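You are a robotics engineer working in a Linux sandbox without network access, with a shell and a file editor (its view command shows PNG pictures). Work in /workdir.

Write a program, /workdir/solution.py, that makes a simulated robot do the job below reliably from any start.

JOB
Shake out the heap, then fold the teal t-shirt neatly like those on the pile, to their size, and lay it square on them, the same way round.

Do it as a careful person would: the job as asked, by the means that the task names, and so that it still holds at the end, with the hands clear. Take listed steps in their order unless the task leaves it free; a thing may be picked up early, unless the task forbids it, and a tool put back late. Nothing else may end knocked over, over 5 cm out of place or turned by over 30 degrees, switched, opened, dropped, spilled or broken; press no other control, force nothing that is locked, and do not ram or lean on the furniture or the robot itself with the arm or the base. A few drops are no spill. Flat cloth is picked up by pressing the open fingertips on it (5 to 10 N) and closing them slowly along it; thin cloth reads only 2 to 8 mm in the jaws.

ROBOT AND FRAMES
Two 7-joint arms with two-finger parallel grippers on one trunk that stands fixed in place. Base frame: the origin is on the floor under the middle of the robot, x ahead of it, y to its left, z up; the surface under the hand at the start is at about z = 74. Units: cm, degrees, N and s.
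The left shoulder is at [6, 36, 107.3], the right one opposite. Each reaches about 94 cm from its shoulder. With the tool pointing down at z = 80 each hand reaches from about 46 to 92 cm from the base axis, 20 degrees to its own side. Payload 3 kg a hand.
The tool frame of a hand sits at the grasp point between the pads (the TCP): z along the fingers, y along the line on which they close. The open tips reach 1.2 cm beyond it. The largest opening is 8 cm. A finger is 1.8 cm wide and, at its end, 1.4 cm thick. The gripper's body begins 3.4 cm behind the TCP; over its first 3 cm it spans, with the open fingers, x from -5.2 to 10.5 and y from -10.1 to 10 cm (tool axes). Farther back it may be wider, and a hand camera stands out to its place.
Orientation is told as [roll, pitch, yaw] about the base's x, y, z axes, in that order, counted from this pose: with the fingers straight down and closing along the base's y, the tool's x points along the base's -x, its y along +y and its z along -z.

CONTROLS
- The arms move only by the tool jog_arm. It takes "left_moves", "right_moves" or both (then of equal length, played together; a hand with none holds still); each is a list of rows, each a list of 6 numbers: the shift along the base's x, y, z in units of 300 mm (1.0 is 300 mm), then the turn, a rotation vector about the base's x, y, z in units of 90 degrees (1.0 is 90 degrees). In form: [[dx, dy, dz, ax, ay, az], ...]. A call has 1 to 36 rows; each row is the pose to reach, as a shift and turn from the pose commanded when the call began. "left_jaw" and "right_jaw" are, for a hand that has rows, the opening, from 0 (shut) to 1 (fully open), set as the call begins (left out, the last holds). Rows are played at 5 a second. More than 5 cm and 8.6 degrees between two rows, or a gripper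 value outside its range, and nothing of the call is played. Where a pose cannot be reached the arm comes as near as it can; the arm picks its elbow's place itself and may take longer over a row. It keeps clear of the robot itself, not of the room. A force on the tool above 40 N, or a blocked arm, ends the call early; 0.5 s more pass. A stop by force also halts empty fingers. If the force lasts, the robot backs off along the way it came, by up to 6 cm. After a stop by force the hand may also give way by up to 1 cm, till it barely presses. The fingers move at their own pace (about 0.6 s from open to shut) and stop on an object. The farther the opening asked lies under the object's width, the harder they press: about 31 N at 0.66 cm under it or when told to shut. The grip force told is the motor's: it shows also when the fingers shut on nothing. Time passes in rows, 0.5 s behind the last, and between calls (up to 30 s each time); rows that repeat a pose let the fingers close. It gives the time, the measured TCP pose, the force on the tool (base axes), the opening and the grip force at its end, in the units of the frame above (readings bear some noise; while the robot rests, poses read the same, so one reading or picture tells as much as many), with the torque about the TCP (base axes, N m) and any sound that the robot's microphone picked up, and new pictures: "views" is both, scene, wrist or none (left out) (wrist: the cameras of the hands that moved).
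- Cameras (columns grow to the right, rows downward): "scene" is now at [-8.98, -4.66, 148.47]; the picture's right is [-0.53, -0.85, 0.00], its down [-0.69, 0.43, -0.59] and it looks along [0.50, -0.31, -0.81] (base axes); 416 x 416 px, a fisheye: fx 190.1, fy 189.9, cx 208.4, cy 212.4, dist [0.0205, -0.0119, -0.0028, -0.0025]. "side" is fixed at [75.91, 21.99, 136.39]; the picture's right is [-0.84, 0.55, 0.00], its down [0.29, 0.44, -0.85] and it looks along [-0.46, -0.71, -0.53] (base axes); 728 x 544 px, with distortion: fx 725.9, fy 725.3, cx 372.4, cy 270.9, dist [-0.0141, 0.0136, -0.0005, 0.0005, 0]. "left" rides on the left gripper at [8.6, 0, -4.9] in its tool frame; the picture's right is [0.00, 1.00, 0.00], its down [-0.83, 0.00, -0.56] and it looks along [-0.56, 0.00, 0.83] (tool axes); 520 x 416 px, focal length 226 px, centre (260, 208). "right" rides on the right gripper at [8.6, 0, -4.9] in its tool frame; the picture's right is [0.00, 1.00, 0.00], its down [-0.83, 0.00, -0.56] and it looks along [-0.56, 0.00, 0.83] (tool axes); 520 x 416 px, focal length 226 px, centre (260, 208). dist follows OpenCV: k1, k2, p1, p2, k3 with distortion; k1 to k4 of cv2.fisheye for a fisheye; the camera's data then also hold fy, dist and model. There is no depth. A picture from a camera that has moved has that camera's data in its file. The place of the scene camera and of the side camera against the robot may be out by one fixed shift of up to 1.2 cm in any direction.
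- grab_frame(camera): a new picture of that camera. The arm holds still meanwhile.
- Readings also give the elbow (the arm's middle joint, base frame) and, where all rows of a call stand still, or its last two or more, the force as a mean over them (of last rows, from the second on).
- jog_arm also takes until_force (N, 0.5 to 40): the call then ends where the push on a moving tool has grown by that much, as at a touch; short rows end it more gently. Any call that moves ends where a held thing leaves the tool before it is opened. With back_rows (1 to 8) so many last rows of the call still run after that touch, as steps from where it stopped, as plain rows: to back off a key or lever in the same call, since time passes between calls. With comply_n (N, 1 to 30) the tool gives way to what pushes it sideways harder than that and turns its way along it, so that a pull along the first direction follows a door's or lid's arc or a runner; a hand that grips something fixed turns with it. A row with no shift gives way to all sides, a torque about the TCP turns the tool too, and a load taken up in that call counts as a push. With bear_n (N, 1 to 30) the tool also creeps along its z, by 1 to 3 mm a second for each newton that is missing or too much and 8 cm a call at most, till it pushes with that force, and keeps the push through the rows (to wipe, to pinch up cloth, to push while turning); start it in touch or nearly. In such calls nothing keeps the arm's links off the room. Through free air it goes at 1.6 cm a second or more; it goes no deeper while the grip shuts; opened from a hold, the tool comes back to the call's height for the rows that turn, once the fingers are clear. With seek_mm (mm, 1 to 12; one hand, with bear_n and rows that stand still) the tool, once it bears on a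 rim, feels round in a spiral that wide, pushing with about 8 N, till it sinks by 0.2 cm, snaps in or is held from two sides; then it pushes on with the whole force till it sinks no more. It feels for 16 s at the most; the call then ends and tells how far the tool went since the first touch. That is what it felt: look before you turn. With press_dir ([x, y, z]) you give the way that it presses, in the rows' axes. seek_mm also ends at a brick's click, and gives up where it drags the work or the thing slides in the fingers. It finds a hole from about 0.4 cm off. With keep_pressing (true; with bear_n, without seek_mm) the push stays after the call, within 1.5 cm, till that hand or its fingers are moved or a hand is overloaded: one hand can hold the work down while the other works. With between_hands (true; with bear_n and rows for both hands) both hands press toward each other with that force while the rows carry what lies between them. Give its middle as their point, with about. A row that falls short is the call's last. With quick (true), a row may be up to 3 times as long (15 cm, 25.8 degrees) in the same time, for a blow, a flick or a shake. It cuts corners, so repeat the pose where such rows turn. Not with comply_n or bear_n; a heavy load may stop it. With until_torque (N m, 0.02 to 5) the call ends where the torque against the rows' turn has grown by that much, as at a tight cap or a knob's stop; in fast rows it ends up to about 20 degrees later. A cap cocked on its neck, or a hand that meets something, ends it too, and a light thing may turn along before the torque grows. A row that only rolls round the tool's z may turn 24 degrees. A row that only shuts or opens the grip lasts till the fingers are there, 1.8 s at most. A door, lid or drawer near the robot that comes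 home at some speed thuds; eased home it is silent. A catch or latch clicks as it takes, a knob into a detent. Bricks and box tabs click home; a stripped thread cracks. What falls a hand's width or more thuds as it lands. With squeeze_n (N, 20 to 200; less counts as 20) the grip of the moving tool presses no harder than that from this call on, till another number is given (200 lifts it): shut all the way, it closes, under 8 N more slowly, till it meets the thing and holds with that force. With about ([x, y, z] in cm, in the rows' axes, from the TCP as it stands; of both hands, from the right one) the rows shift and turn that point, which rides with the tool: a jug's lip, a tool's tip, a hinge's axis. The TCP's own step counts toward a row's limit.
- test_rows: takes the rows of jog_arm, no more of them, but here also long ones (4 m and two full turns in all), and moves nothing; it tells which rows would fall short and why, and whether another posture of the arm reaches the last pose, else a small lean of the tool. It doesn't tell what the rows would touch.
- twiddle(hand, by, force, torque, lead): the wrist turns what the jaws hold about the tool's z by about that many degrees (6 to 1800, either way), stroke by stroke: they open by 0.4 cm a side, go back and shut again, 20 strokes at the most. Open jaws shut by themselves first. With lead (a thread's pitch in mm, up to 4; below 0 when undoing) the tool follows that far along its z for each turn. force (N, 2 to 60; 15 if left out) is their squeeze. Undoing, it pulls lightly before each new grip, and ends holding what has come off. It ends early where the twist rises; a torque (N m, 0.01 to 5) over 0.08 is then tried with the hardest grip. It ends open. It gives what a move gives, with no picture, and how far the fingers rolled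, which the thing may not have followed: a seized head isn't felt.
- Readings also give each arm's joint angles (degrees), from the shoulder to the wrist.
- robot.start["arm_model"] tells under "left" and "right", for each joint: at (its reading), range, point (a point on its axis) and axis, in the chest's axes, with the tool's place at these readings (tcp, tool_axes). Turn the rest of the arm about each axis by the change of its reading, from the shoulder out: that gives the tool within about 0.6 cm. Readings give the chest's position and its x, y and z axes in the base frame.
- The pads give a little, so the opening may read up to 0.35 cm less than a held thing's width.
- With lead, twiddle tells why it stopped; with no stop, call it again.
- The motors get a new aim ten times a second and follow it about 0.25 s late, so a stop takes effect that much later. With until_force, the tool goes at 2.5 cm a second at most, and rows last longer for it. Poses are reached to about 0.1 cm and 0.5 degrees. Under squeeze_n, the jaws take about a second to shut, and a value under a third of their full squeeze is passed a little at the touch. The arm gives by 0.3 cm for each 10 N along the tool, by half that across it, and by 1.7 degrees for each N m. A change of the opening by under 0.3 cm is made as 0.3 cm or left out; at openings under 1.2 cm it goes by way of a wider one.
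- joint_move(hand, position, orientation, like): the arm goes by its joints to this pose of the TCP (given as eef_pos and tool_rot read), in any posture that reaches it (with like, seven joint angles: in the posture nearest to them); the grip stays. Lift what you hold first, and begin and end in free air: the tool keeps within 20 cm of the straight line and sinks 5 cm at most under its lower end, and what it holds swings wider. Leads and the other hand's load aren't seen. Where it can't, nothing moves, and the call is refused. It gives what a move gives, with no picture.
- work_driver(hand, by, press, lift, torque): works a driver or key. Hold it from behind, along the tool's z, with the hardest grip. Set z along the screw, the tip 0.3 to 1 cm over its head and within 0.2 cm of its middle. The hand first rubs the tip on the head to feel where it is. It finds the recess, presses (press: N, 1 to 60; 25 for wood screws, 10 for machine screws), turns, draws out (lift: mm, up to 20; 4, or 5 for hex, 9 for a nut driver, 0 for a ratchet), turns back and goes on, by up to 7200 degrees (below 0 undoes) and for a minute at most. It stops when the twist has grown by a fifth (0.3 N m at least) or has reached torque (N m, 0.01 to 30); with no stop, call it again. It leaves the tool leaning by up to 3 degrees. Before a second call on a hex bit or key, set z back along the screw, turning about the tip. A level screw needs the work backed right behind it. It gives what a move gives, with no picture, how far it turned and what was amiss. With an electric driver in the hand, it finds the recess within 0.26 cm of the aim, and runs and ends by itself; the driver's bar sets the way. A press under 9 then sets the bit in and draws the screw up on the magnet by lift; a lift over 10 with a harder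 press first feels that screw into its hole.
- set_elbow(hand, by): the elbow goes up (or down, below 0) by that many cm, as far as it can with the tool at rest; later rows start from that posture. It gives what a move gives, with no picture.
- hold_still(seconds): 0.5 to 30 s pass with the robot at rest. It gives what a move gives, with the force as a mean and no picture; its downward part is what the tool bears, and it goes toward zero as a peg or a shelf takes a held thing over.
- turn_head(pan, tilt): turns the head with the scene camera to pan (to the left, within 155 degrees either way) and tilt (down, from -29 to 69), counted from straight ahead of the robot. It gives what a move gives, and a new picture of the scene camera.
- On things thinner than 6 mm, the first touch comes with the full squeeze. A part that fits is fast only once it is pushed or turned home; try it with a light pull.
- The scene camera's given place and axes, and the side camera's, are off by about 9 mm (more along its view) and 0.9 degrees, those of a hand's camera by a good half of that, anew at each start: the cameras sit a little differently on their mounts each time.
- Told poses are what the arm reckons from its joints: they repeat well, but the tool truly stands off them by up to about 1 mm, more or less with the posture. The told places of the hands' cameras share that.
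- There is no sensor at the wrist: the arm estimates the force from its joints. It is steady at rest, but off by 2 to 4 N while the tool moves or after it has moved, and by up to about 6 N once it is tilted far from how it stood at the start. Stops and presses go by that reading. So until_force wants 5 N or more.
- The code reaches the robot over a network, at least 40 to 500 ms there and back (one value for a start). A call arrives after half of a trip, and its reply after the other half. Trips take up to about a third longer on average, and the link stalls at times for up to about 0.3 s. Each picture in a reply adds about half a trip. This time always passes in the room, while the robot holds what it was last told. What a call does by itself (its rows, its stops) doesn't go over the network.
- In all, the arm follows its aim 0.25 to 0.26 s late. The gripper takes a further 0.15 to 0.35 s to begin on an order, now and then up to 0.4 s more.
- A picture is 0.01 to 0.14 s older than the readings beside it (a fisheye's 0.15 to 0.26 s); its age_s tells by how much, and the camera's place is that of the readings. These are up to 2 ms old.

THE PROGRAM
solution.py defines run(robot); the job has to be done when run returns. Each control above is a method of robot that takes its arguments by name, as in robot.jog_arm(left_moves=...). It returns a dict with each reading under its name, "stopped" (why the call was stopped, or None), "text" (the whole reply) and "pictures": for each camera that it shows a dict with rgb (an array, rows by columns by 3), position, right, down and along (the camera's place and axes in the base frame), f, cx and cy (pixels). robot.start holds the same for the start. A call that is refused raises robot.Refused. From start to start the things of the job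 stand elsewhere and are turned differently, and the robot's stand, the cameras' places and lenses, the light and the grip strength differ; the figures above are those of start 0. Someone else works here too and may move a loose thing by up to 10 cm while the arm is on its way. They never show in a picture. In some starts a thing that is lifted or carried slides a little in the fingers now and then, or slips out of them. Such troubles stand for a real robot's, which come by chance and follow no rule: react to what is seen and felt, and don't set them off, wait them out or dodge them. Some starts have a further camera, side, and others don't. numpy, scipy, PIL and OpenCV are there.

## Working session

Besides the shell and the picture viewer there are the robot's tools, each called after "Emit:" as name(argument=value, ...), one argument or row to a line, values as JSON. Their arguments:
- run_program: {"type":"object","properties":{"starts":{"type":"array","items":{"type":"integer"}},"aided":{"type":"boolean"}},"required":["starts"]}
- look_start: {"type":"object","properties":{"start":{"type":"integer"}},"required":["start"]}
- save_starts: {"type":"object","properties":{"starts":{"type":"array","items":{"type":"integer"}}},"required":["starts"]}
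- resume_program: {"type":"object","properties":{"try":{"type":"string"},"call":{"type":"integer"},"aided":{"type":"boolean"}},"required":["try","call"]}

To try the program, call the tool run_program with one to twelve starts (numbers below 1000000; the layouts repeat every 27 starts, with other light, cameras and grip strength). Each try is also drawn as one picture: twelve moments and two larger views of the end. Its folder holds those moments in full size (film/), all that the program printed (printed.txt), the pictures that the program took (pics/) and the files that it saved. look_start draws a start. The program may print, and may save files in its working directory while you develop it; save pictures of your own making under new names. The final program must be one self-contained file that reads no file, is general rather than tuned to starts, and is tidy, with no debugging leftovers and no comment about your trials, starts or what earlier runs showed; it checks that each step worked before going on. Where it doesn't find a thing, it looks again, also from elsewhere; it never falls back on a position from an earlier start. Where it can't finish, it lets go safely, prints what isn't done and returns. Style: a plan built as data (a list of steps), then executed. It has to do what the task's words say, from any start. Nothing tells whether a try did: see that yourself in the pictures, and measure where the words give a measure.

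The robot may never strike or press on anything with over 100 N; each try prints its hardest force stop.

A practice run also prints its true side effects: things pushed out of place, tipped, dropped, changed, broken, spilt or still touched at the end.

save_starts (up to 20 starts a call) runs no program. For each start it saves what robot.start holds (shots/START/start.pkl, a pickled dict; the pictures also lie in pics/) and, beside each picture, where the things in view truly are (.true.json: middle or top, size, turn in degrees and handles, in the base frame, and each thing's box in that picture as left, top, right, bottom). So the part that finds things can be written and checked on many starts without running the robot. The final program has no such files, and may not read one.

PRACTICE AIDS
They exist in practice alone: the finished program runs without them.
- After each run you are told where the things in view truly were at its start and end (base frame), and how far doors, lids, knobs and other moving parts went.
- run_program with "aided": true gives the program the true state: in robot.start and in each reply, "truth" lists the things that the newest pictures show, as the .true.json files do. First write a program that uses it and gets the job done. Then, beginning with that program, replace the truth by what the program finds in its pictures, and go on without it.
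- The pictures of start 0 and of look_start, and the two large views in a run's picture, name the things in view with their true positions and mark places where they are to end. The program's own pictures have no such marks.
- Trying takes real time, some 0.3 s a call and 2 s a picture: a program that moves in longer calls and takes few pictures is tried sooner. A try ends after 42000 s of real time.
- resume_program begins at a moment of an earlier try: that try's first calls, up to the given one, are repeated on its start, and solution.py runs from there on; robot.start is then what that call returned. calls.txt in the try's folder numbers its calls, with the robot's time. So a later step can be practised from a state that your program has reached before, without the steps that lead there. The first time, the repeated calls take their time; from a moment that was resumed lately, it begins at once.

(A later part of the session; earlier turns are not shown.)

Emit:
run_program(
  starts=[20,24,213,208,17,9,19,5,23,10,7,15],
  aided=true,
)

```text
start 20: the program ran to its end; ended at 249 s after 74 calls; force stops 0; side effects: none; picture: runs/033_start20/film.png
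truly, at the start (base frame, cm): teal t-shirt middle [58.0, -39.7, 78.4], its own corners (two of the hem, then the upper outer ends) [[48.6, -40.5, 74.4], [59.1, -37.9, 74.2], [50.0, -52.3, 75.2], [51.1, -33.8, 74.1]], the middle of its top edge [68.9, -42.9, 74.5], 12% lying open; folded teal t-shirt middle [45.3, -7.4, 76.9], turned -92.0 degrees; folded teal t-shirt middle [47.0, -7.4, 74.9], turned -95.0 degrees
truly, at the end (base frame, cm): teal t-shirt middle [62.7, -40.2, 75.0], its own corners (two of the hem, then the upper outer ends) [[70.5, -0.1, 74.2], [69.1, -36.7, 74.2], [45.7, -60.6, 74.1], [75.6, -54.1, 75.3]], the middle of its top edge [40.4, -47.1, 74.2], 43% lying open; folded teal t-shirt middle [45.3, -7.4, 76.9], turned -92.0 degrees; folded teal t-shirt middle [47.0, -7.4, 74.9], turned -95.0 degrees
Trying to check that it lies neatly: forced redo.
Trying to spread it face up: the shirt does not lie flat.
Not done: spread it face up; fold its hem under; lift it by one side; lay it on the pile with its sides folded under; pat it smooth; check that it lies neatly.

start 24: the program ran to its end; ended at 243 s after 75 calls; force stops 0; side effects: none; picture: runs/033_start24/film.png
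truly, at the start (base frame, cm): teal t-shirt middle [58.0, -39.7, 78.4], its own corners (two of the hem, then the upper outer ends) [[48.6, -40.5, 74.4], [59.1, -37.9, 74.2], [50.0, -52.3, 75.2], [51.1, -33.8, 74.1]], the middle of its top edge [68.9, -42.9, 74.5], 12% lying open; folded teal t-shirt middle [52.2, -10.1, 76.9], turned -95.0 degrees; folded teal t-shirt middle [53.8, -10.4, 74.9], turned -97.0 degrees
truly, at the end (base frame, cm): teal t-shirt middle [38.9, -41.1, 78.0], its own corners (two of the hem, then the upper outer ends) [[53.1, -48.3, 75.4], [40.4, -50.5, 81.5], [40.0, -54.9, 76.5], [46.8, -17.8, 78.0]], the middle of its top edge [40.1, -47.5, 78.4], 19% lying open; folded teal t-shirt middle [52.3, -9.9, 76.9], turned -95.0 degrees; folded teal t-shirt middle [53.9, -10.3, 74.9], turned -98.0 degrees
Trying to check that it lies neatly: forced redo.
Trying to shake it out: the shirt was not held by two opposite corners.
Not done: shake it out; spread it face up; fold its hem under; lift it by one side; lay it on the pile with its sides folded under; pat it smooth; check that it lies neatly.

start 213: the program ran to its end; ended at 161 s after 54 calls; force stops 0; side effects: none; picture: runs/033_start213/film.png
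truly, at the start (base frame, cm): teal t-shirt middle [58.0, -39.7, 78.4], its own corners (two of the hem, then the upper outer ends) [[48.6, -40.5, 74.4], [59.1, -37.9, 74.2], [50.0, -52.3, 75.2], [51.1, -33.8, 74.1]], the middle of its top edge [68.9, -42.9, 74.5], 12% lying open; folded teal t-shirt middle [52.2, -10.1, 76.9], turned -95.0 degrees; folded teal t-shirt middle [53.8, -10.4, 74.9], turned -97.0 degrees
truly, at the end (base frame, cm): teal t-shirt middle [51.1, -10.2, 79.0], its own corners (two of the hem, then the upper outer ends) [[64.1, -8.1, 78.1], [62.2, -17.6, 78.7], [58.6, -6.8, 79.6], [57.0, -15.4, 78.0]], the middle of its top edge [68.4, -12.3, 78.1], 29% lying open; folded teal t-shirt middle [52.2, -10.1, 76.9], turned -95.0 degrees; folded teal t-shirt middle [53.8, -10.4, 74.9], turned -97.0 degrees
The shirt lies folded on the pile.

start 208: the program ran to its end; ended at 263 s after 91 calls; force stops 2, the hardest at 56 N; side effects: none; picture: runs/033_start208/film.png
truly, at the start (base frame, cm): teal t-shirt middle [58.0, -39.7, 78.4], its own corners (two of the hem, then the upper outer ends) [[48.6, -40.5, 74.4], [59.1, -37.9, 74.2], [50.0, -52.3, 75.2], [51.1, -33.8, 74.1]], the middle of its top edge [68.9, -42.9, 74.5], 12% lying open; folded teal t-shirt middle [43.1, -13.4, 76.9], turned -85.0 degrees; folded teal t-shirt middle [44.6, -12.4, 74.9], turned -87.0 degrees
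truly, at the end (base frame, cm): teal t-shirt middle [38.3, -49.3, 76.1], its own corners (two of the hem, then the upper outer ends) [[31.4, -86.9, 74.2], [38.1, -60.1, 74.1], [49.0, -20.3, 80.0], [53.9, -69.5, 74.3]], the middle of its top edge [48.0, -31.8, 74.2], 37% lying open; folded teal t-shirt middle [42.8, -13.3, 76.9], turned -85.0 degrees; folded teal t-shirt middle [44.3, -12.3, 74.9], turned -88.0 degrees
Trying to catch its lowest corner: forced drop.
Trying to hang the shirt from the right hand: the arm was stopped (stopped in row 10 (right hand): the force on the tool passed its limit at 56 N (the readings are from after the stop); the commanded pose is now the measured one).
Trying to hang the shirt from the right hand: the arm was stopped (stopped in row 11 (right hand): the force on the tool passed its limit at 46 N (the readings are from after the stop); the commanded pose is now the measured one).
Trying to shake it out: the shirt was not held by two opposite corners.
Trying to shake it out: the shirt was not held by two opposite corners.
Trying to shake it out: no shoulder lies flat.
Trying to shake it out: no shoulder lies flat.
Not done: shake it out; spread it face up; fold its hem under; lift it by one side; lay it on the pile with its sides folded under; pat it smooth; check that it lies neatly.

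start 17: the program ran to its end; ended at 316 s after 105 calls; force stops 3, the hardest at 40 N; side effects: none; picture: runs/033_start17/film.png
truly, at the start (base frame, cm): teal t-shirt middle [58.0, -39.7, 78.4], its own corners (two of the hem, then the upper outer ends) [[48.6, -40.5, 74.4], [59.1, -37.9, 74.2], [50.0, -52.3, 75.2], [51.1, -33.8, 74.1]], the middle of its top edge [68.9, -42.9, 74.5], 12% lying open; folded teal t-shirt middle [57.9, -9.8, 76.9], turned -99.0 degrees; folded teal t-shirt middle [59.5, -9.8, 74.9], turned -101.0 degrees
truly, at the end (base frame, cm): teal t-shirt middle [48.5, -57.1, 76.1], its own corners (two of the hem, then the upper outer ends) [[64.1, -44.1, 74.2], [52.6, -69.8, 74.1], [23.0, -50.9, 74.1], [60.0, -57.2, 77.9]], the middle of its top edge [57.4, -65.6, 74.2], 24% lying open; folded teal t-shirt middle [58.0, -9.7, 76.9], turned -99.0 degrees; folded teal t-shirt middle [59.5, -9.7, 74.9], turned -101.0 degrees
Trying to catch its lowest corner: forced slip.
Trying to shake it out: no shoulder lies flat.
Trying to shake it out: no shoulder lies flat.
Trying to shake it out: no shoulder lies flat.
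Trying to fold its hem under: the fingers did not get hold of the cloth.
Not done: fold its hem under; lift it by one side; lay it on the pile with its sides folded under; pat it smooth; check that it lies neatly.
EXC

start 9: the program ran to its end; ended at 255 s after 83 calls; force stops 2, the hardest at 40 N; side effects: none; picture: runs/033_start9/film.png
truly, at the start (base frame, cm): teal t-shirt middle [58.0, -39.7, 78.4], its own corners (two of the hem, then the upper outer ends) [[48.6, -40.5, 74.4], [59.1, -37.9, 74.2], [50.0, -52.3, 75.2], [51.1, -33.8, 74.1]], the middle of its top edge [68.9, -42.9, 74.5], 12% lying open; folded teal t-shirt middle [45.4, -12.9, 76.9], turned -89.0 degrees; folded teal t-shirt middle [47.1, -12.3, 74.9], turned -91.0 degrees
truly, at the end (base frame, cm): teal t-shirt middle [44.8, -12.4, 79.1], its own corners (two of the hem, then the upper outer ends) [[58.2, -10.0, 78.1], [55.9, -18.5, 79.3], [51.7, -7.4, 78.9], [50.7, -17.5, 78.0]], the middle of its top edge [62.7, -14.1, 78.1], 29% lying open; folded teal t-shirt middle [45.6, -12.1, 76.9], turned -91.0 degrees; folded teal t-shirt middle [47.3, -11.9, 74.9], turned -93.0 degrees
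Trying to hang the shirt from the right hand: the fingers did not get hold of the cloth.
Trying to shake it out: the shirt was not held by two opposite corners.
The shirt lies folded on the pile.

start 19: the program ran to its end; ended at 256 s after 83 calls; force stops 1, the hardest at 46 N; side effects: none; picture: runs/033_start19/film.png
truly, at the start (base frame, cm): teal t-shirt middle [58.0, -39.7, 78.4], its own corners (two of the hem, then the upper outer ends) [[48.6, -40.5, 74.4], [59.1, -37.9, 74.2], [50.0, -52.3, 75.2], [51.1, -33.8, 74.1]], the middle of its top edge [68.9, -42.9, 74.5], 12% lying open; folded teal t-shirt middle [43.1, -13.4, 76.9], turned -85.0 degrees; folded teal t-shirt middle [44.6, -12.4, 74.9], turned -87.0 degrees
truly, at the end (base frame, cm): teal t-shirt middle [36.9, -41.7, 77.5], its own corners (two of the hem, then the upper outer ends) [[33.6, -62.7, 74.2], [35.6, -50.1, 74.4], [46.5, -13.7, 79.0], [43.9, -55.6, 76.4]], the middle of its top edge [38.6, -40.4, 74.2], 22% lying open; folded teal t-shirt middle [43.2, -13.4, 76.9], turned -85.0 degrees; folded teal t-shirt middle [44.6, -12.4, 74.9], turned -87.0 degrees
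Trying to pat it smooth: the arm was stopped (stopped in row 10 (right hand): the force on the tool passed its limit at 46 N (the readings are from after the stop); the commanded pose is now the measured one).
Trying to shake it out: the shirt was not held by two opposite corners.
Trying to shake it out: the shirt was not held by two opposite corners.
Not done: shake it out; spread it face up; fold its hem under; lift it by one side; lay it on the pile with its sides folded under; pat it smooth; check that it lies neatly.

start 5: the program ran to its end; ended at 185 s after 50 calls; force stops 0; side effects: none; picture: runs/033_start5/film.png
truly, at the start (base frame, cm): teal t-shirt middle [58.0, -39.7, 78.4], its own corners (two of the hem, then the upper outer ends) [[48.6, -40.5, 74.4], [59.1, -37.9, 74.2], [50.0, -52.3, 75.2], [51.1, -33.8, 74.1]], the middle of its top edge [68.9, -42.9, 74.5], 12% lying open; folded teal t-shirt middle [48.9, -7.8, 76.9], turned -88.0 degrees; folded teal t-shirt middle [50.5, -7.1, 74.9], turned -90.0 degrees; purple patch plug middle [56.5, 31.4, 74.6], turned 90.0 degrees
truly, at the end (base frame, cm): teal t-shirt middle [47.5, -7.7, 79.1], its own corners (two of the hem, then the upper outer ends) [[61.3, -5.0, 78.1], [59.6, -11.0, 78.3], [52.9, -0.4, 78.9], [54.2, -13.6, 78.0]], the middle of its top edge [65.7, -8.1, 78.1], 28% lying open; folded teal t-shirt middle [48.9, -7.8, 76.9], turned -88.0 degrees; folded teal t-shirt middle [50.5, -7.1, 74.9], turned -90.0 degrees
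The shirt lies folded on the pile.

start 23: the program ran to its end; ended at 177 s after 54 calls; force stops 0; side effects: none; picture: runs/033_start23/film.png
truly, at the start (base frame, cm): teal t-shirt middle [58.0, -39.7, 78.4], its own corners (two of the hem, then the upper outer ends) [[48.6, -40.5, 74.4], [59.1, -37.9, 74.2], [50.0, -52.3, 75.2], [51.1, -33.8, 74.1]], the middle of its top edge [68.9, -42.9, 74.5], 12% lying open; folded teal t-shirt middle [57.3, -11.9, 76.9], turned -84.0 degrees; folded teal t-shirt middle [58.8, -10.7, 74.9], turned -87.0 degrees
truly, at the end (base frame, cm): teal t-shirt middle [56.1, -12.0, 79.0], its own corners (two of the hem, then the upper outer ends) [[70.3, -6.7, 78.1], [68.7, -15.4, 78.5], [62.7, -6.7, 78.9], [61.7, -17.5, 78.0]], the middle of its top edge [73.6, -10.4, 78.1], 29% lying open; folded teal t-shirt middle [57.4, -11.9, 76.9], turned -84.0 degrees; folded teal t-shirt middle [58.8, -10.7, 74.9], turned -87.0 degrees
The shirt lies folded on the pile.

start 10: the program ran to its end; ended at 180 s after 55 calls; force stops 0; side effects: none; picture: runs/033_start10/film.png
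truly, at the start (base frame, cm): teal t-shirt middle [58.0, -39.7, 78.4], its own corners (two of the hem, then the upper outer ends) [[48.6, -40.5, 74.4], [59.1, -37.9, 74.2], [50.0, -52.3, 75.2], [51.1, -33.8, 74.1]], the middle of its top edge [68.9, -42.9, 74.5], 12% lying open; folded teal t-shirt middle [56.2, -10.0, 76.9], turned -91.0 degrees; folded teal t-shirt middle [57.9, -9.8, 74.9], turned -94.0 degrees
truly, at the end (base frame, cm): teal t-shirt middle [54.7, -10.0, 79.1], its own corners (two of the hem, then the upper outer ends) [[67.3, -9.4, 78.1], [67.4, -14.4, 78.1], [63.3, -6.5, 78.9], [59.0, -16.5, 78.0]], the middle of its top edge [72.7, -10.2, 78.1], 28% lying open; folded teal t-shirt middle [56.3, -10.0, 76.9], turned -92.0 degrees; folded teal t-shirt middle [57.9, -9.9, 74.9], turned -94.0 degrees
The shirt lies folded on the pile.

start 7: the program ran to its end; ended at 164 s after 52 calls; force stops 0; side effects: none; picture: runs/033_start7/film.png
truly, at the start (base frame, cm): teal t-shirt middle [58.0, -39.7, 78.4], its own corners (two of the hem, then the upper outer ends) [[48.6, -40.5, 74.4], [59.1, -37.9, 74.2], [50.0, -52.3, 75.2], [51.1, -33.8, 74.1]], the middle of its top edge [68.9, -42.9, 74.5], 12% lying open; folded teal t-shirt middle [55.7, -12.6, 76.9], turned -82.0 degrees; folded teal t-shirt middle [57.1, -11.2, 74.9], turned -85.0 degrees
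truly, at the end (base frame, cm): teal t-shirt middle [54.0, -12.9, 79.2], its own corners (two of the hem, then the upper outer ends) [[67.4, -8.7, 78.1], [66.1, -16.1, 79.3], [60.1, -7.2, 78.8], [59.5, -19.0, 78.0]], the middle of its top edge [71.1, -9.7, 78.1], 27% lying open; folded teal t-shirt middle [55.7, -12.6, 76.9], turned -82.0 degrees; folded teal t-shirt middle [57.1, -11.2, 74.9], turned -85.0 degrees
The shirt lies folded on the pile.

start 15: the program ran to its end; ended at 168 s after 50 calls; force stops 0; side effects: none; picture: runs/033_start15/film.png
truly, at the start (base frame, cm): teal t-shirt middle [58.0, -39.7, 78.4], its own corners (two of the hem, then the upper outer ends) [[48.6, -40.5, 74.4], [59.1, -37.9, 74.2], [50.0, -52.3, 75.2], [51.1, -33.8, 74.1]], the middle of its top edge [68.9, -42.9, 74.5], 12% lying open; folded teal t-shirt middle [49.7, -12.7, 76.9], turned -86.0 degrees; folded teal t-shirt middle [51.2, -11.8, 74.9], turned -88.0 degrees
truly, at the end (base frame, cm): teal t-shirt middle [48.0, -13.1, 79.0], its own corners (two of the hem, then the upper outer ends) [[61.3, -7.4, 78.1], [58.9, -17.2, 78.4], [55.9, -6.5, 79.4], [52.3, -17.2, 78.0]], the middle of its top edge [65.7, -12.2, 78.1], 29% lying open; folded teal t-shirt middle [49.7, -12.7, 76.9], turned -86.0 degrees; folded teal t-shirt middle [51.2, -11.8, 74.9], turned -89.0 degrees
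The shirt lies folded on the pile.
```

```bash
cd /workdir && ls -d runs/03[23]* && python tools/prof.py /tmp/n14.png 033:{213,9,5,23,10,7,15,20} 2>&1 | cut -c1-330
```

```text
runs/033_start10
runs/033_start15
runs/033_start17
runs/033_start19
runs/033_start20
runs/033_start208
runs/033_start213
runs/033_start23
runs/033_start24
runs/033_start5
runs/033_start7
runs/033_start9
213 s -17.2..17.9 l -15.0..14.3 edges -13.8/13.1 -14.4/13.2 -14.4/13.9 -14.4/14.0 -14.9/14.2 | neck [16.3, -0.8] own [[11.7, 3.0], [10.6, -6.6], [6.1, 3.8], [5.2, -4.9]] top 81.3 corners [[-17.3, -12.8], [15.5, -15.0], [15.7, 14.7], [-16.1, 13.3]]
9 s -18.2..18.3 l -15.0..13.8 edges -12.9/12.8 -13.5/13.7 -14.2/13.6 -14.8/13.2 -14.9/12.8 | neck [17.1, -1.7] own [[12.6, 2.3], [10.4, -6.2], [6.0, 4.8], [5.2, -5.3]] top 81.6 corners [[-18.3, -11.0], [15.4, -14.8], [17.6, 12.8], [-16.1, 11.4]]
5 s -17.3..17.8 l -13.7..13.5 edges -13.2/12.6 -12.9/13.3 -13.0/13.3 -13.5/13.1 -13.6/12.9 | neck [16.8, -0.9] own [[12.5, 2.4], [10.6, -3.6], [4.3, 7.3], [5.1, -6.0]] top 81.6 corners [[-15.5, 12.1], [-16.6, -13.2], [14.9, -14.2], [16.6, 13.8]]
23 s -17.4..17.7 l -14.3..14.5 edges -12.6/14.3 -13.6/14.1 -13.9/14.0 -14.2/13.5 -14.2/13.2 | neck [16.3, -0.2] own [[13.4, 3.8], [10.9, -4.7], [5.8, 4.6], [3.7, -6.0]] top 82.0 corners [[-16.9, 13.2], [-16.4, -12.4], [15.9, -13.9], [15.8, 14.0]]
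10 s -18.1..17.2 l -14.2..14.0 edges -13.3/13.2 -13.8/14.0 -13.8/13.8 -14.0/13.5 -13.8/13.4 | neck [16.4, 0.4] own [[11.0, 1.0], [11.2, -4.0], [6.9, 3.7], [2.9, -6.4]] top 82.4 corners [[-17.7, -13.1], [14.6, -13.9], [15.8, 13.8], [-16.6, 12.4]]
7 s -18.0..16.6 l -14.3..13.3 edges -13.0/13.0 -13.7/13.1 -13.6/13.2 -14.0/13.3 -14.2/12.8 | neck [15.7, 0.7] own [[12.1, 2.2], [9.8, -4.9], [5.1, 4.7], [2.9, -6.9]] top 81.9 corners [[-16.5, 12.4], [-16.9, -12.6], [13.9, -15.1], [15.2, 13.6]]
15 s -18.0..17.3 l -14.8..14.0 edges -14.1/13.5 -14.5/13.8 -14.3/13.8 -14.3/13.8 -14.7/13.7 | neck [16.0, -0.6] own [[11.9, 4.5], [8.9, -5.1], [6.6, 5.8], [2.3, -4.7]] top 81.7 corners [[-17.4, 13.1], [-16.9, -13.7], [15.4, -14.9], [14.7, 13.8]]
20 s -18.3..16.9 l -13.7..13.8 edges -12.6/12.9 -13.1/13.6 -13.1/13.7 -13.4/13.4 -13.7/13.6 | neck [16.0, 0.7] own [[10.3, 0.7], [9.9, -5.0], [5.7, 5.4], [2.8, -6.4]] top 81.8 corners [[-17.4, -11.6], [14.0, -14.5], [15.5, 14.2], [-17.2, 12.3]]
```

View /tmp/n14.png

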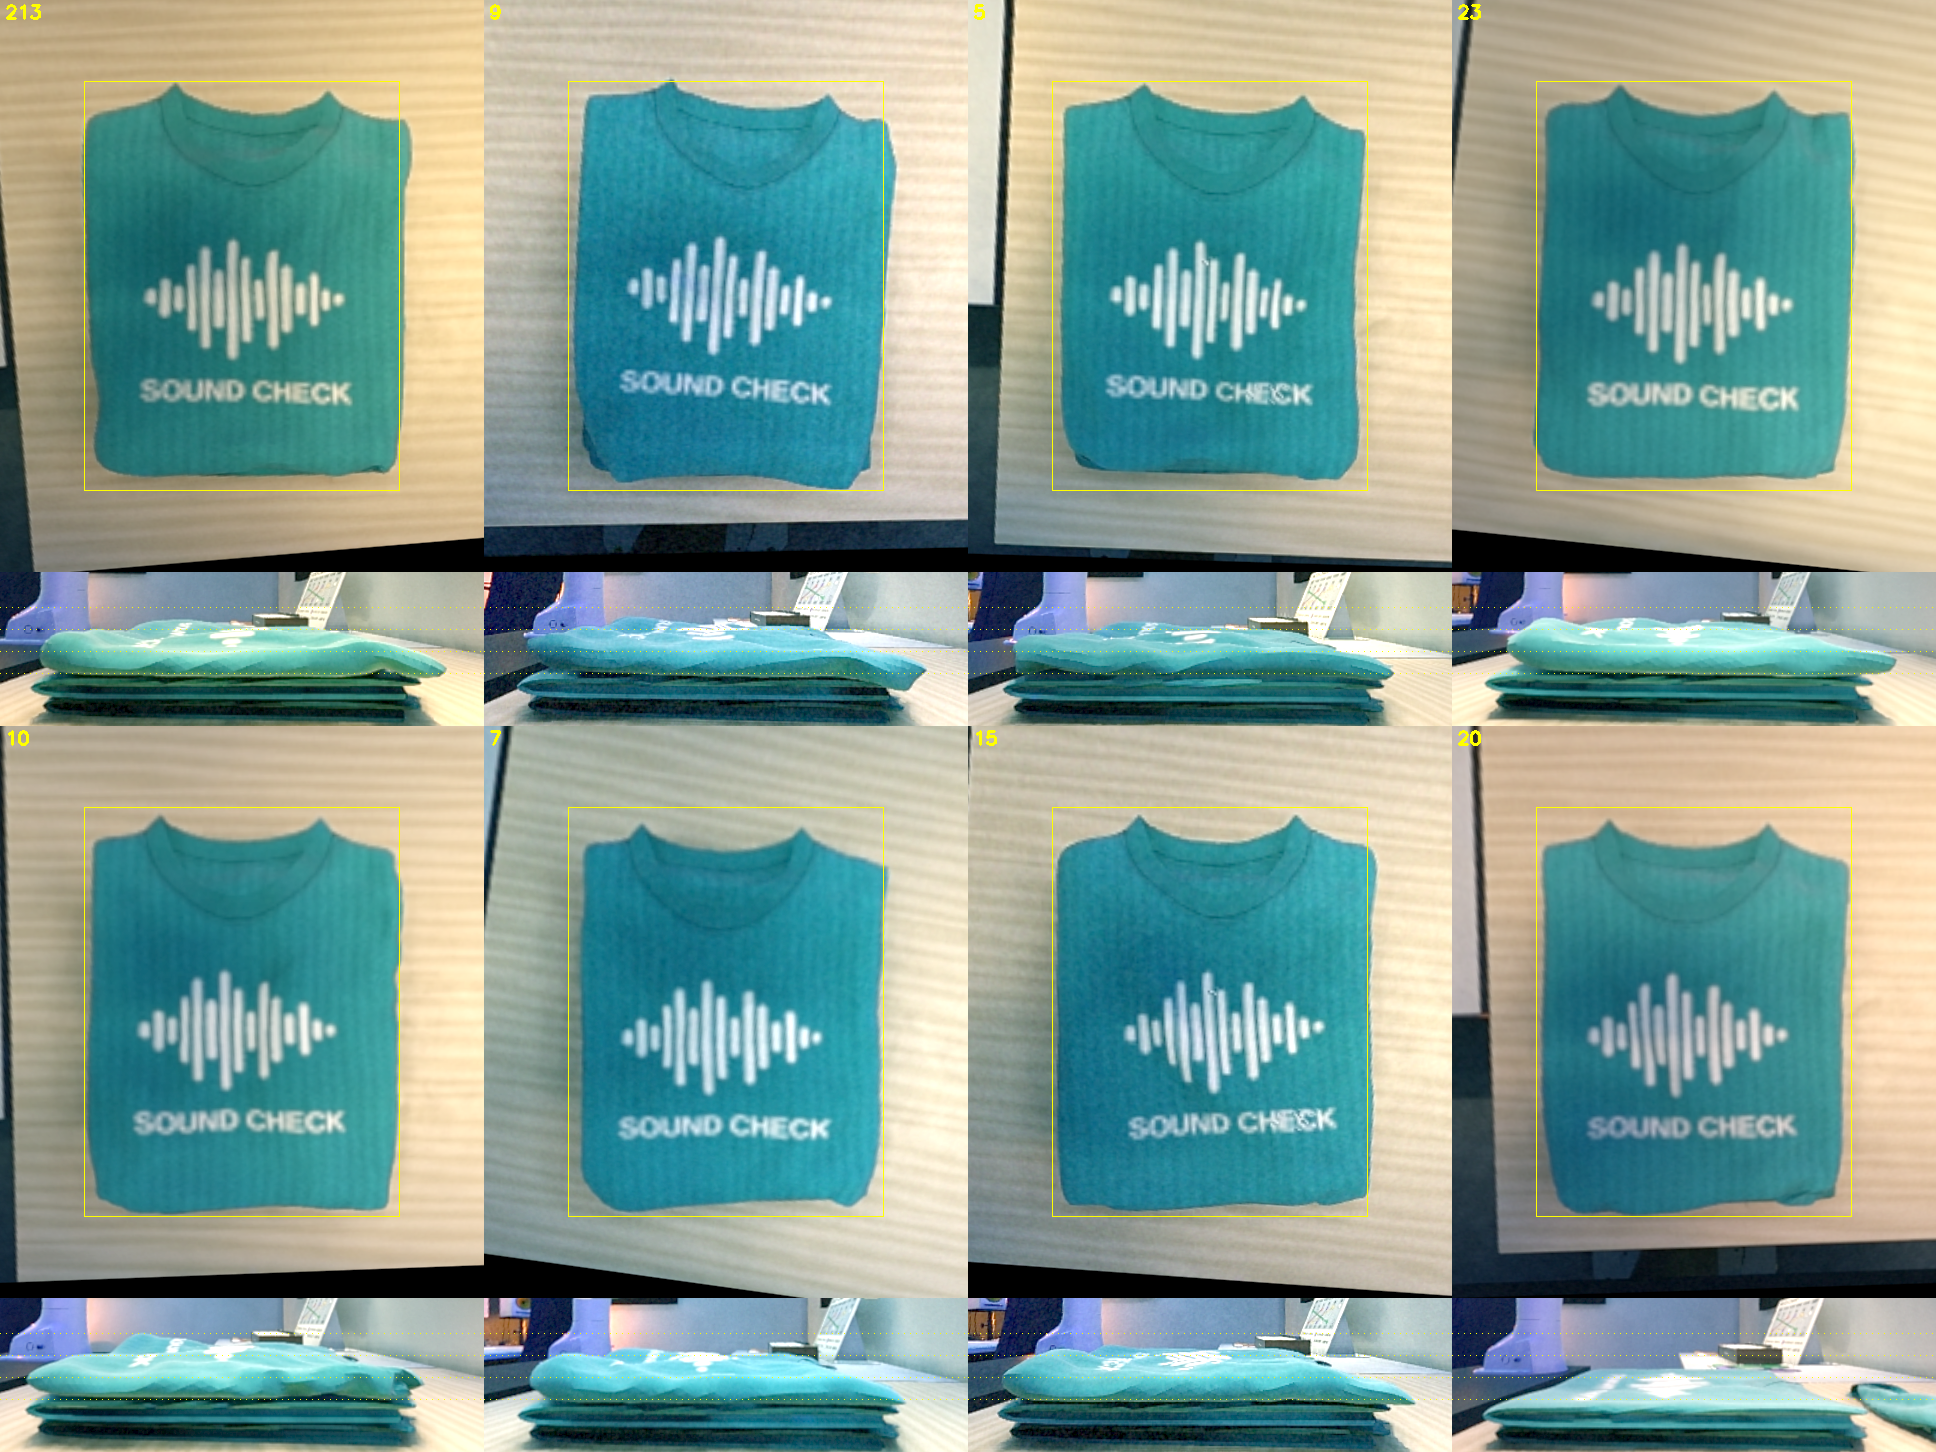

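```bash
cd /workdir && for k in 19 208; do echo == $k; grep -v "^      J\|^    P" runs/033_start$k/log.txt | cut -c1-260 | sed -e 's/corners \[\[.*//' | awk -v k=$k 'k==208 && NR>38 && NR<125 || k==19 && /smooth|PRINT/' ; done
```

```text
== 19
STEP smooth
#38 smooth t=133.8 w=130  | l [32.01, 24.05, 111.98] F[-0.2, -2.7, 0.6] o3.55 | r [53.91, -23.24, 80.17] F[1.0, 0.8, 7.4] o3.59
#39 smooth t=136.2 w=177  | l [32.0, 24.05, 111.98] F[-0.5, -2.4, 1.5] o3.55 | r [45.62, -24.02, 80.07] F[-2.5, -1.0, 11.2] o3.59
#40 smooth t=138.6 w=140  | l [32.0, 24.06, 111.98] F[0.0, -1.9, 0.7] o3.55 | r [37.68, -24.61, 79.97] F[-1.7, -0.6, 14.6] o3.59
#41 smooth t=141.1 w=158  | l [31.96, 24.06, 111.99] F[0.3, -1.3, 0.8] o3.55 | r [29.68, -25.13, 80.43] F[-9.2, -3.1, 30.8] o3.31
#42 smooth t=143.6 w=166 stopped in row 10 (right hand): the force on the tool passed its limit | l [32.02, 24.06, 111.97] F[0.8, -1.4, 0.6] o3.55 | r [28.67, -14.25, 80.3] F[1.2, 1.9, 6.7] o3.31
PRINT Trying to pat it smooth: the arm was stopped (stopped in row 10 (right hand): the force on the tool passed its limit at 46 N (the readings are from after the stop); the commanded pose is now the measured one).
PRINT Trying to shake it out: the shirt was not held by two opposite corners.
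PRINT Trying to shake it out: the shirt was not held by two opposite corners.
PRINT Not done: shake it out; spread it face up; fold its hem under; lift it by one side; lay it on the pile with its sides folded under; pat it smooth; check that it lies neatly.
== 208
#15 h_drop t=38.7 w=191  | l [40.58, -22.69, 99.14] F[3.1, -1.9, 0.1] o8.0 | r [41.77, -27.93, 165.52] F[1.9, -0.3, 1.7] o8.0
PRINT Trying to catch its lowest corner: forced drop.
#16 regroup t=40.4 w=118  | l [40.57, -22.67, 113.1] F[2.0, -2.2, -1.9] o8.0 | r [41.77, -27.92, 165.52] F[3.2, -0.3, 0.6] o8.0
#17 unwind<regroup:joint_move t=44.6 w=223  | l [39.95, 24.07, 115.96] F[-0.1, -1.4, -0.8] o8.0 | r [41.79, -27.89, 165.52] F[1.7, -1.0, 1.8] o8.0
#18 unwind<regroup:joint_move t=47.6 w=7  | l [40.01, 23.97, 116.0] F[0.4, -1.8, 0.1] o8.0 | r [48.01, -68.04, 121.98] F[1.0, -1.0, 0.3] o8.0
STEP hang_up
#19 look_down<pick_up t=49.7 w=6  | l [39.99, 23.99, 116.01] F[0.6, -1.0, 0.4] o8.0 | r [53.98, -49.92, 121.98] F[-0.3, -1.6, -1.0] o3.58
    T [[40.6, 5.6, 74.2], [47.0, -19.8, 78.1], [33.7, -48.0, 78.1], [43.3, -31.7, 74.1]] neck [29.8, -31.6, 76.8] open 0.26 top 83.5 
  > locate_tips ['([ 48.1 -31.9],5.0)', '([ 28.2 -43.2],-145.9)', '([ 38.5 -48. ],-84.5)']
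#20 pinch<pick_up t=52.5 w=102 stopped in row 10 (right hand): the force on the tool passed its limit | l [39.99, 24.0, 116.01] F[1.1, 0.0, 0.6] o8.0 | r [48.29, -31.98, 79.82] F[0.4, -2.8, 5.3] o7.7
PRINT Trying to hang the shirt from the right hand: the arm was stopped (stopped in row 10 (right hand): the force on the tool passed its limit at 56 N (the readings are from after the stop); the commanded pose is now the measured one).
#21 regroup t=55.1 w=162  | l [40.0, 23.99, 116.0] F[0.9, -0.4, 0.2] o8.0 | r [48.26, -31.99, 93.84] F[1.9, 0.7, -2.4] o7.97
#22 unwind<regroup:joint_move t=58.3 w=6  | l [40.0, 24.0, 116.0] F[1.0, -0.5, 0.1] o8.0 | r [48.05, -67.91, 121.99] F[2.4, -1.5, 1.8] o7.97
STEP hang_up
#23 look_down<pick_up t=60.6 w=5  | l [40.0, 24.0, 116.0] F[0.8, -1.2, -0.2] o8.0 | r [53.96, -50.15, 122.03] F[1.2, -1.5, 0.9] o3.65
    T [[40.5, 5.2, 74.2], [47.0, -20.0, 78.1], [33.6, -48.0, 78.1], [43.3, -31.7, 74.1]] neck [30.0, -31.8, 76.5] open 0.26 top 83.2 
  > locate_tips ['([ 48.8 -31.9],4.1)', '([ 28.3 -43.3],-146.6)', '([ 38.3 -48.3],-86.3)']
#24 pinch<pick_up t=63.7 w=68 stopped in row 11 (right hand): the force on the tool passed its limit | l [40.01, 24.05, 115.99] F[0.5, -1.3, 1.2] o8.0 | r [28.19, -43.26, 76.71] F[-0.1, -3.0, 3.0] o7.96
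PRINT Trying to hang the shirt from the right hand: the arm was stopped (stopped in row 11 (right hand): the force on the tool passed its limit at 46 N (the readings are from after the stop); the commanded pose is now the measured one).
#25 regroup t=65.5 w=128  | l [40.01, 24.01, 115.98] F[0.6, -0.9, 1.4] o8.0 | r [28.17, -43.29, 90.69] F[2.2, -2.3, -0.9] o7.96
#26 unwind<regroup:joint_move t=68.5 w=7  | l [40.0, 24.02, 115.99] F[0.5, 0.2, 0.6] o8.0 | r [48.0, -68.06, 121.94] F[-0.9, 0.8, -0.4] o7.96
STEP hang_up
#27 look_down<pick_up t=70.0 w=6  | l [40.0, 23.98, 115.99] F[0.2, -0.5, 0.1] o8.0 | r [54.05, -49.93, 122.0] F[2.5, -1.3, -1.5] o3.58
    T [[40.5, 5.2, 74.2], [47.0, -20.0, 78.1], [33.4, -48.0, 77.9], [43.3, -31.7, 74.1]] neck [30.0, -31.8, 76.5] open 0.26 top 83.2 
  > locate_tips ['([ 48.8 -31.9],3.9)', '([ 28.2 -43.5],-145.1)', '([ 37.7 -48.5],-94.6)']
#28 pinch<pick_up t=72.9 w=71  | l [39.97, 24.02, 116.0] F[-0.1, -0.9, 0.5] o8.0 | r [37.63, -48.5, 76.35] F[1.7, -1.4, -0.2] o8.0
#29 pinch<pick_up:press t=75.0 w=230  | l [39.96, 24.03, 116.0] F[0.0, -1.1, 0.2] o8.0 | r [37.7, -48.51, 75.59] F[0.2, -2.0, 7.6] o8.0
#30 pinch<pick_up:shut t=77.9 w=318  | l [39.96, 24.03, 116.0] F[0.1, -1.1, 0.2] o8.0 | r [37.68, -48.51, 75.58] F[2.0, -1.5, 8.0] o0.75
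    T [[40.5, 5.2, 74.2], [47.0, -20.0, 78.1], [36.9, -47.8, 74.2], [43.3, -31.7, 74.1]] neck [30.0, -31.9, 76.4] open 0.26 top 83.2 
#31 hang_up t=81.1 w=347  | l [54.01, 3.93, 109.96] F[-1.1, 0.1, 0.3] o8.0 | r [41.97, -27.92, 165.63] F[3.2, 0.1, -1.2] o0.72
    T [[38.8, -27.1, 101.0], [40.6, -20.0, 124.4], [41.3, -26.2, 165.7], [37.4, -22.8, 108.2]] neck [46.4, -14.9, 137.9] open 0.06 top 169.7 
  > locate_print ([ 43.  -13.5],4.0)
  > relocate_pile Pile([ 42.98 -13.24],4.0,27.77,35.95)
STEP catch_corner
#32 catch_corner t=83.7 w=225  | l [62.12, -9.92, 100.04] F[2.1, -1.9, 1.0] o8.0 | r [41.93, -28.01, 165.67] F[1.9, 2.4, -1.4] o0.73
    T [[44.7, -32.3, 101.1], [39.1, -22.8, 124.3], [41.2, -26.2, 165.7], [38.7, -27.9, 108.0]] neck [43.6, -15.1, 137.5] open 0.07 top 169.8 
#33 catch_corner t=85.5 w=161  | l [51.23, -2.57, 100.01] F[2.1, -1.5, 1.2] o8.0 | r [41.92, -27.96, 165.67] F[3.3, 1.9, -1.3] o0.73
    T [[44.3, -32.9, 101.1], [38.9, -23.1, 124.3], [41.2, -26.2, 165.7], [38.3, -28.4, 108.1]] neck [43.6, -15.2, 137.5] open 0.07 top 169.8 
  > locate_lowest_tip [ 44.5 -32.1 101.6]
#34 catch_corner t=87.4 w=170  | l [51.24, -2.56, 100.0] F[2.2, -1.7, 1.0] o8.0 | r [42.05, -28.08, 155.06] F[1.6, 0.1, -0.7] o0.73
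    T [[44.2, -33.6, 90.2], [39.2, -23.5, 113.3], [41.5, -26.3, 154.8], [38.4, -28.9, 97.1]] neck [44.4, -15.8, 126.2] open 0.07 top 159.4 
#35 catch_corner t=89.2 w=150  | l [61.94, -9.98, 99.95] F[1.8, -1.0, 0.8] o8.0 | r [42.02, -28.09, 155.03] F[0.8, 0.4, -0.9] o0.73
    T [[44.0, -33.7, 90.1], [39.2, -23.5, 113.2], [41.5, -26.3, 154.8], [38.3, -28.9, 97.0]] neck [44.4, -15.9, 126.1] open 0.07 top 159.4 
#36 catch_corner t=91.1 w=138  | l [51.3, -2.62, 100.03] F[2.6, -2.1, 0.8] o8.0 | r [42.04, -28.02, 155.0] F[2.0, 1.0, -0.2] o0.73
    T [[43.9, -33.5, 90.0], [39.3, -23.4, 113.2], [41.5, -26.2, 154.8], [38.3, -28.7, 97.0]] neck [44.6, -15.8, 126.1] open 0.07 top 159.3 
  > locate_lowest_tip [ 40.5 -28.5  95.8]
#37 catch_corner t=93.2 w=133  | l [39.96, -29.96, 99.58] F[2.7, -1.2, 0.3] o8.0 | r [42.05, -28.07, 155.01] F[2.9, -0.3, -0.3] o0.73
    T [[40.8, -37.0, 90.6], [38.1, -25.5, 113.3], [41.5, -26.3, 154.8], [37.6, -31.0, 97.3]] neck [44.7, -17.4, 125.6] open 0.08 top 159.3 
#38 catch_corner:shut t=96.3 w=205  | l [39.95, -29.98, 99.6] F[2.5, -1.2, 0.2] o0.49 | r [42.06, -28.06, 155.01] F[2.9, -0.4, -0.5] o0.73
    T [[43.2, -33.7, 90.2], [38.2, -24.7, 113.2], [41.5, -26.3, 154.8], [38.9, -30.1, 97.2]] neck [44.9, -16.7, 125.9] open 0.07 top 159.3 
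STEP shake_out
#39 shake_out t=101.3 w=542  | l [66.0, -17.99, 125.96] F[1.1, -0.5, -1.6] o0.49 | r [65.99, -72.93, 126.07] F[1.3, 1.2, -3.5] o0.68
    T [[69.8, -15.9, 115.2], [69.8, -41.0, 96.6], [67.6, -72.5, 125.1], [64.6, -17.5, 124.1]] neck [70.9, -45.9, 110.5] open 0.13 top 130.6 
#40 shake_out t=104.7 w=243  | l [36.01, -17.97, 92.06] F[1.3, -0.7, -0.9] o0.48 | r [35.98, -72.99, 91.95] F[-0.8, -0.2, -4.5] o0.68
    T [[39.9, -14.2, 82.0], [48.7, -40.7, 74.7], [37.6, -72.5, 91.0], [34.6, -17.5, 90.2]] neck [41.2, -45.9, 76.6] open 0.2 top 96.5 
#41 look_down<shake_out t=108.5 w=325  | l [36.02, -17.89, 92.06] F[1.0, -2.2, -0.5] o0.48 | r [47.96, -66.0, 121.99] F[0.4, -1.5, -1.9] o3.58
    T [[39.9, -13.9, 82.1], [49.7, -37.2, 74.6], [44.0, -68.9, 76.1], [34.6, -17.4, 90.2]] neck [42.2, -40.4, 74.6] open 0.23 top 94.4 
PRINT Trying to shake it out: the shirt was not held by two opposite corners.
STEP hang_up
#42 hand_over<hang_up t=110.9 w=246  | l [40.09, -15.51, 80.36] F[0.1, -0.9, 2.1] o0.49 | r [47.97, -66.0, 122.02] F[1.6, -1.2, -1.2] o3.58
    T [[38.8, -16.1, 78.4], [49.7, -37.2, 74.6], [44.0, -68.9, 76.1], [38.7, -15.1, 79.0]] neck [42.3, -40.5, 74.6] open 0.24 top 84.9 
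#43 hand_over<hang_up t=116.9 w=193  | l [40.08, 24.01, 115.86] F[0.3, -0.1, -0.5] o3.59 | r [47.96, -65.99, 122.02] F[1.8, -1.6, 0.3] o3.58
    T [[38.5, -16.1, 78.2], [49.7, -37.2, 74.6], [44.0, -68.9, 76.1], [37.6, -14.0, 80.0]] neck [42.3, -40.5, 74.6] open 0.24 top 85.2 
#44 pinch<hand_over t=120.0 w=36  | l [40.1, 24.0, 115.87] F[-0.2, -0.3, -0.9] o3.59 | r [40.13, -17.93, 80.38] F[2.2, -1.5, 0.1] o7.96
#45 pinch<hand_over:press t=122.2 w=102  | l [40.07, 24.01, 115.87] F[-0.2, 0.0, -0.9] o3.59 | r [40.15, -18.02, 79.46] F[-0.5, -3.1, 11.7] o7.96
#46 pinch<hand_over:shut t=126.8 w=374  | l [40.08, 24.01, 115.87] F[-0.3, 0.0, -0.8] o3.59 | r [40.22, -17.91, 79.52] F[-0.4, -0.1, 7.6] o1.04
    T [[40.3, -15.8, 78.2], [49.7, -37.2, 74.6], [44.0, -68.9, 76.1], [37.6, -14.7, 79.9]] neck [42.3, -40.5, 74.6] open 0.23 top 84.9 
#47 hang_up t=130.2 w=387  | l [53.98, 3.96, 110.0] F[-0.2, 0.4, 0.0] o3.59 | r [41.96, -28.11, 165.73] F[3.3, -1.0, -1.7] o0.97
    T [[42.1, -24.6, 166.0], [41.7, -19.9, 132.2], [39.6, -32.6, 101.7], [39.9, -27.5, 169.6]] neck [49.5, -30.3, 134.6] open 0.06 top 170.7 
  > locate_print ([ 43.  -13.5],4.0)
  > relocate_pile Pile([ 42.98 -13.24],4.0,27.77,35.95)
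STEP catch_corner
#48 catch_corner t=132.7 w=292  | l [62.06, -9.9, 99.94] F[1.5, -1.7, 1.2] o7.96 | r [41.93, -28.07, 165.74] F[3.7, 1.2, -0.7] o0.97
    T [[42.1, -24.5, 166.0], [41.6, -19.8, 132.2], [38.3, -33.8, 101.7], [39.9, -27.6, 169.7]] neck [48.5, -32.1, 134.3] open 0.06 top 170.7 
#49 catch_corner t=134.7 w=202  | l [51.16, -2.61, 100.06] F[2.6, -1.5, -0.4] o7.96 | r [41.94, -28.06, 165.73] F[2.5, 2.0, 1.0] o0.97
    T [[42.1, -24.5, 166.0], [41.6, -19.7, 132.2], [38.3, -33.6, 101.7], [39.9, -27.6, 169.7]] neck [48.5, -32.1, 134.3] open 0.06 top 170.7 
  > locate_lowest_tip [ 39.5 -33.2 100.5]
#50 catch_corner t=136.6 w=159  | l [51.16, -2.6, 100.06] F[2.5, -1.4, -0.2] o7.96 | r [42.01, -27.98, 156.28] F[3.3, 1.7, -0.8] o0.97
    T [[42.5, -24.5, 156.0], [41.1, -22.2, 122.2], [36.9, -34.1, 92.8], [40.3, -26.7, 160.2]] neck [47.5, -34.6, 125.4] open 0.06 top 161.0 
#51 catch_corner t=138.4 w=164  | l [62.15, -9.95, 99.98] F[1.0, -2.1, 0.7] o7.96 | r [41.99, -28.0, 156.26] F[4.0, -0.4, -1.7] o0.97
    T [[42.5, -24.5, 155.9], [41.1, -22.1, 122.2], [36.9, -34.2, 92.8], [40.3, -26.7, 160.2]] neck [47.6, -34.6, 125.3] open 0.06 top 161.0 
#52 catch_corner t=140.2 w=171  | l [51.12, -2.64, 100.01] F[3.1, -2.0, 0.9] o7.96 | r [41.98, -27.99, 156.26] F[3.3, 1.4, -0.4] o0.97
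    T [[42.5, -24.5, 155.9], [41.1, -22.0, 122.2], [36.8, -34.1, 92.8], [40.2, -26.7, 160.2]] neck [47.5, -34.5, 125.3] open 0.06 top 161.0 
  > locate_lowest_tip [ 38.5 -33.8  91.6]
#53 catch_corner t=142.8 w=213  | l [38.11, -35.26, 95.35] F[2.0, -2.1, 0.1] o7.96 | r [41.97, -28.01, 156.26] F[2.3, 1.3, -0.9] o0.97
    T [[42.5, -24.5, 155.9], [41.2, -22.2, 122.2], [36.8, -35.3, 92.8], [40.2, -26.7, 160.2]] neck [47.5, -34.8, 125.4] open 0.06 top 161.0 
```

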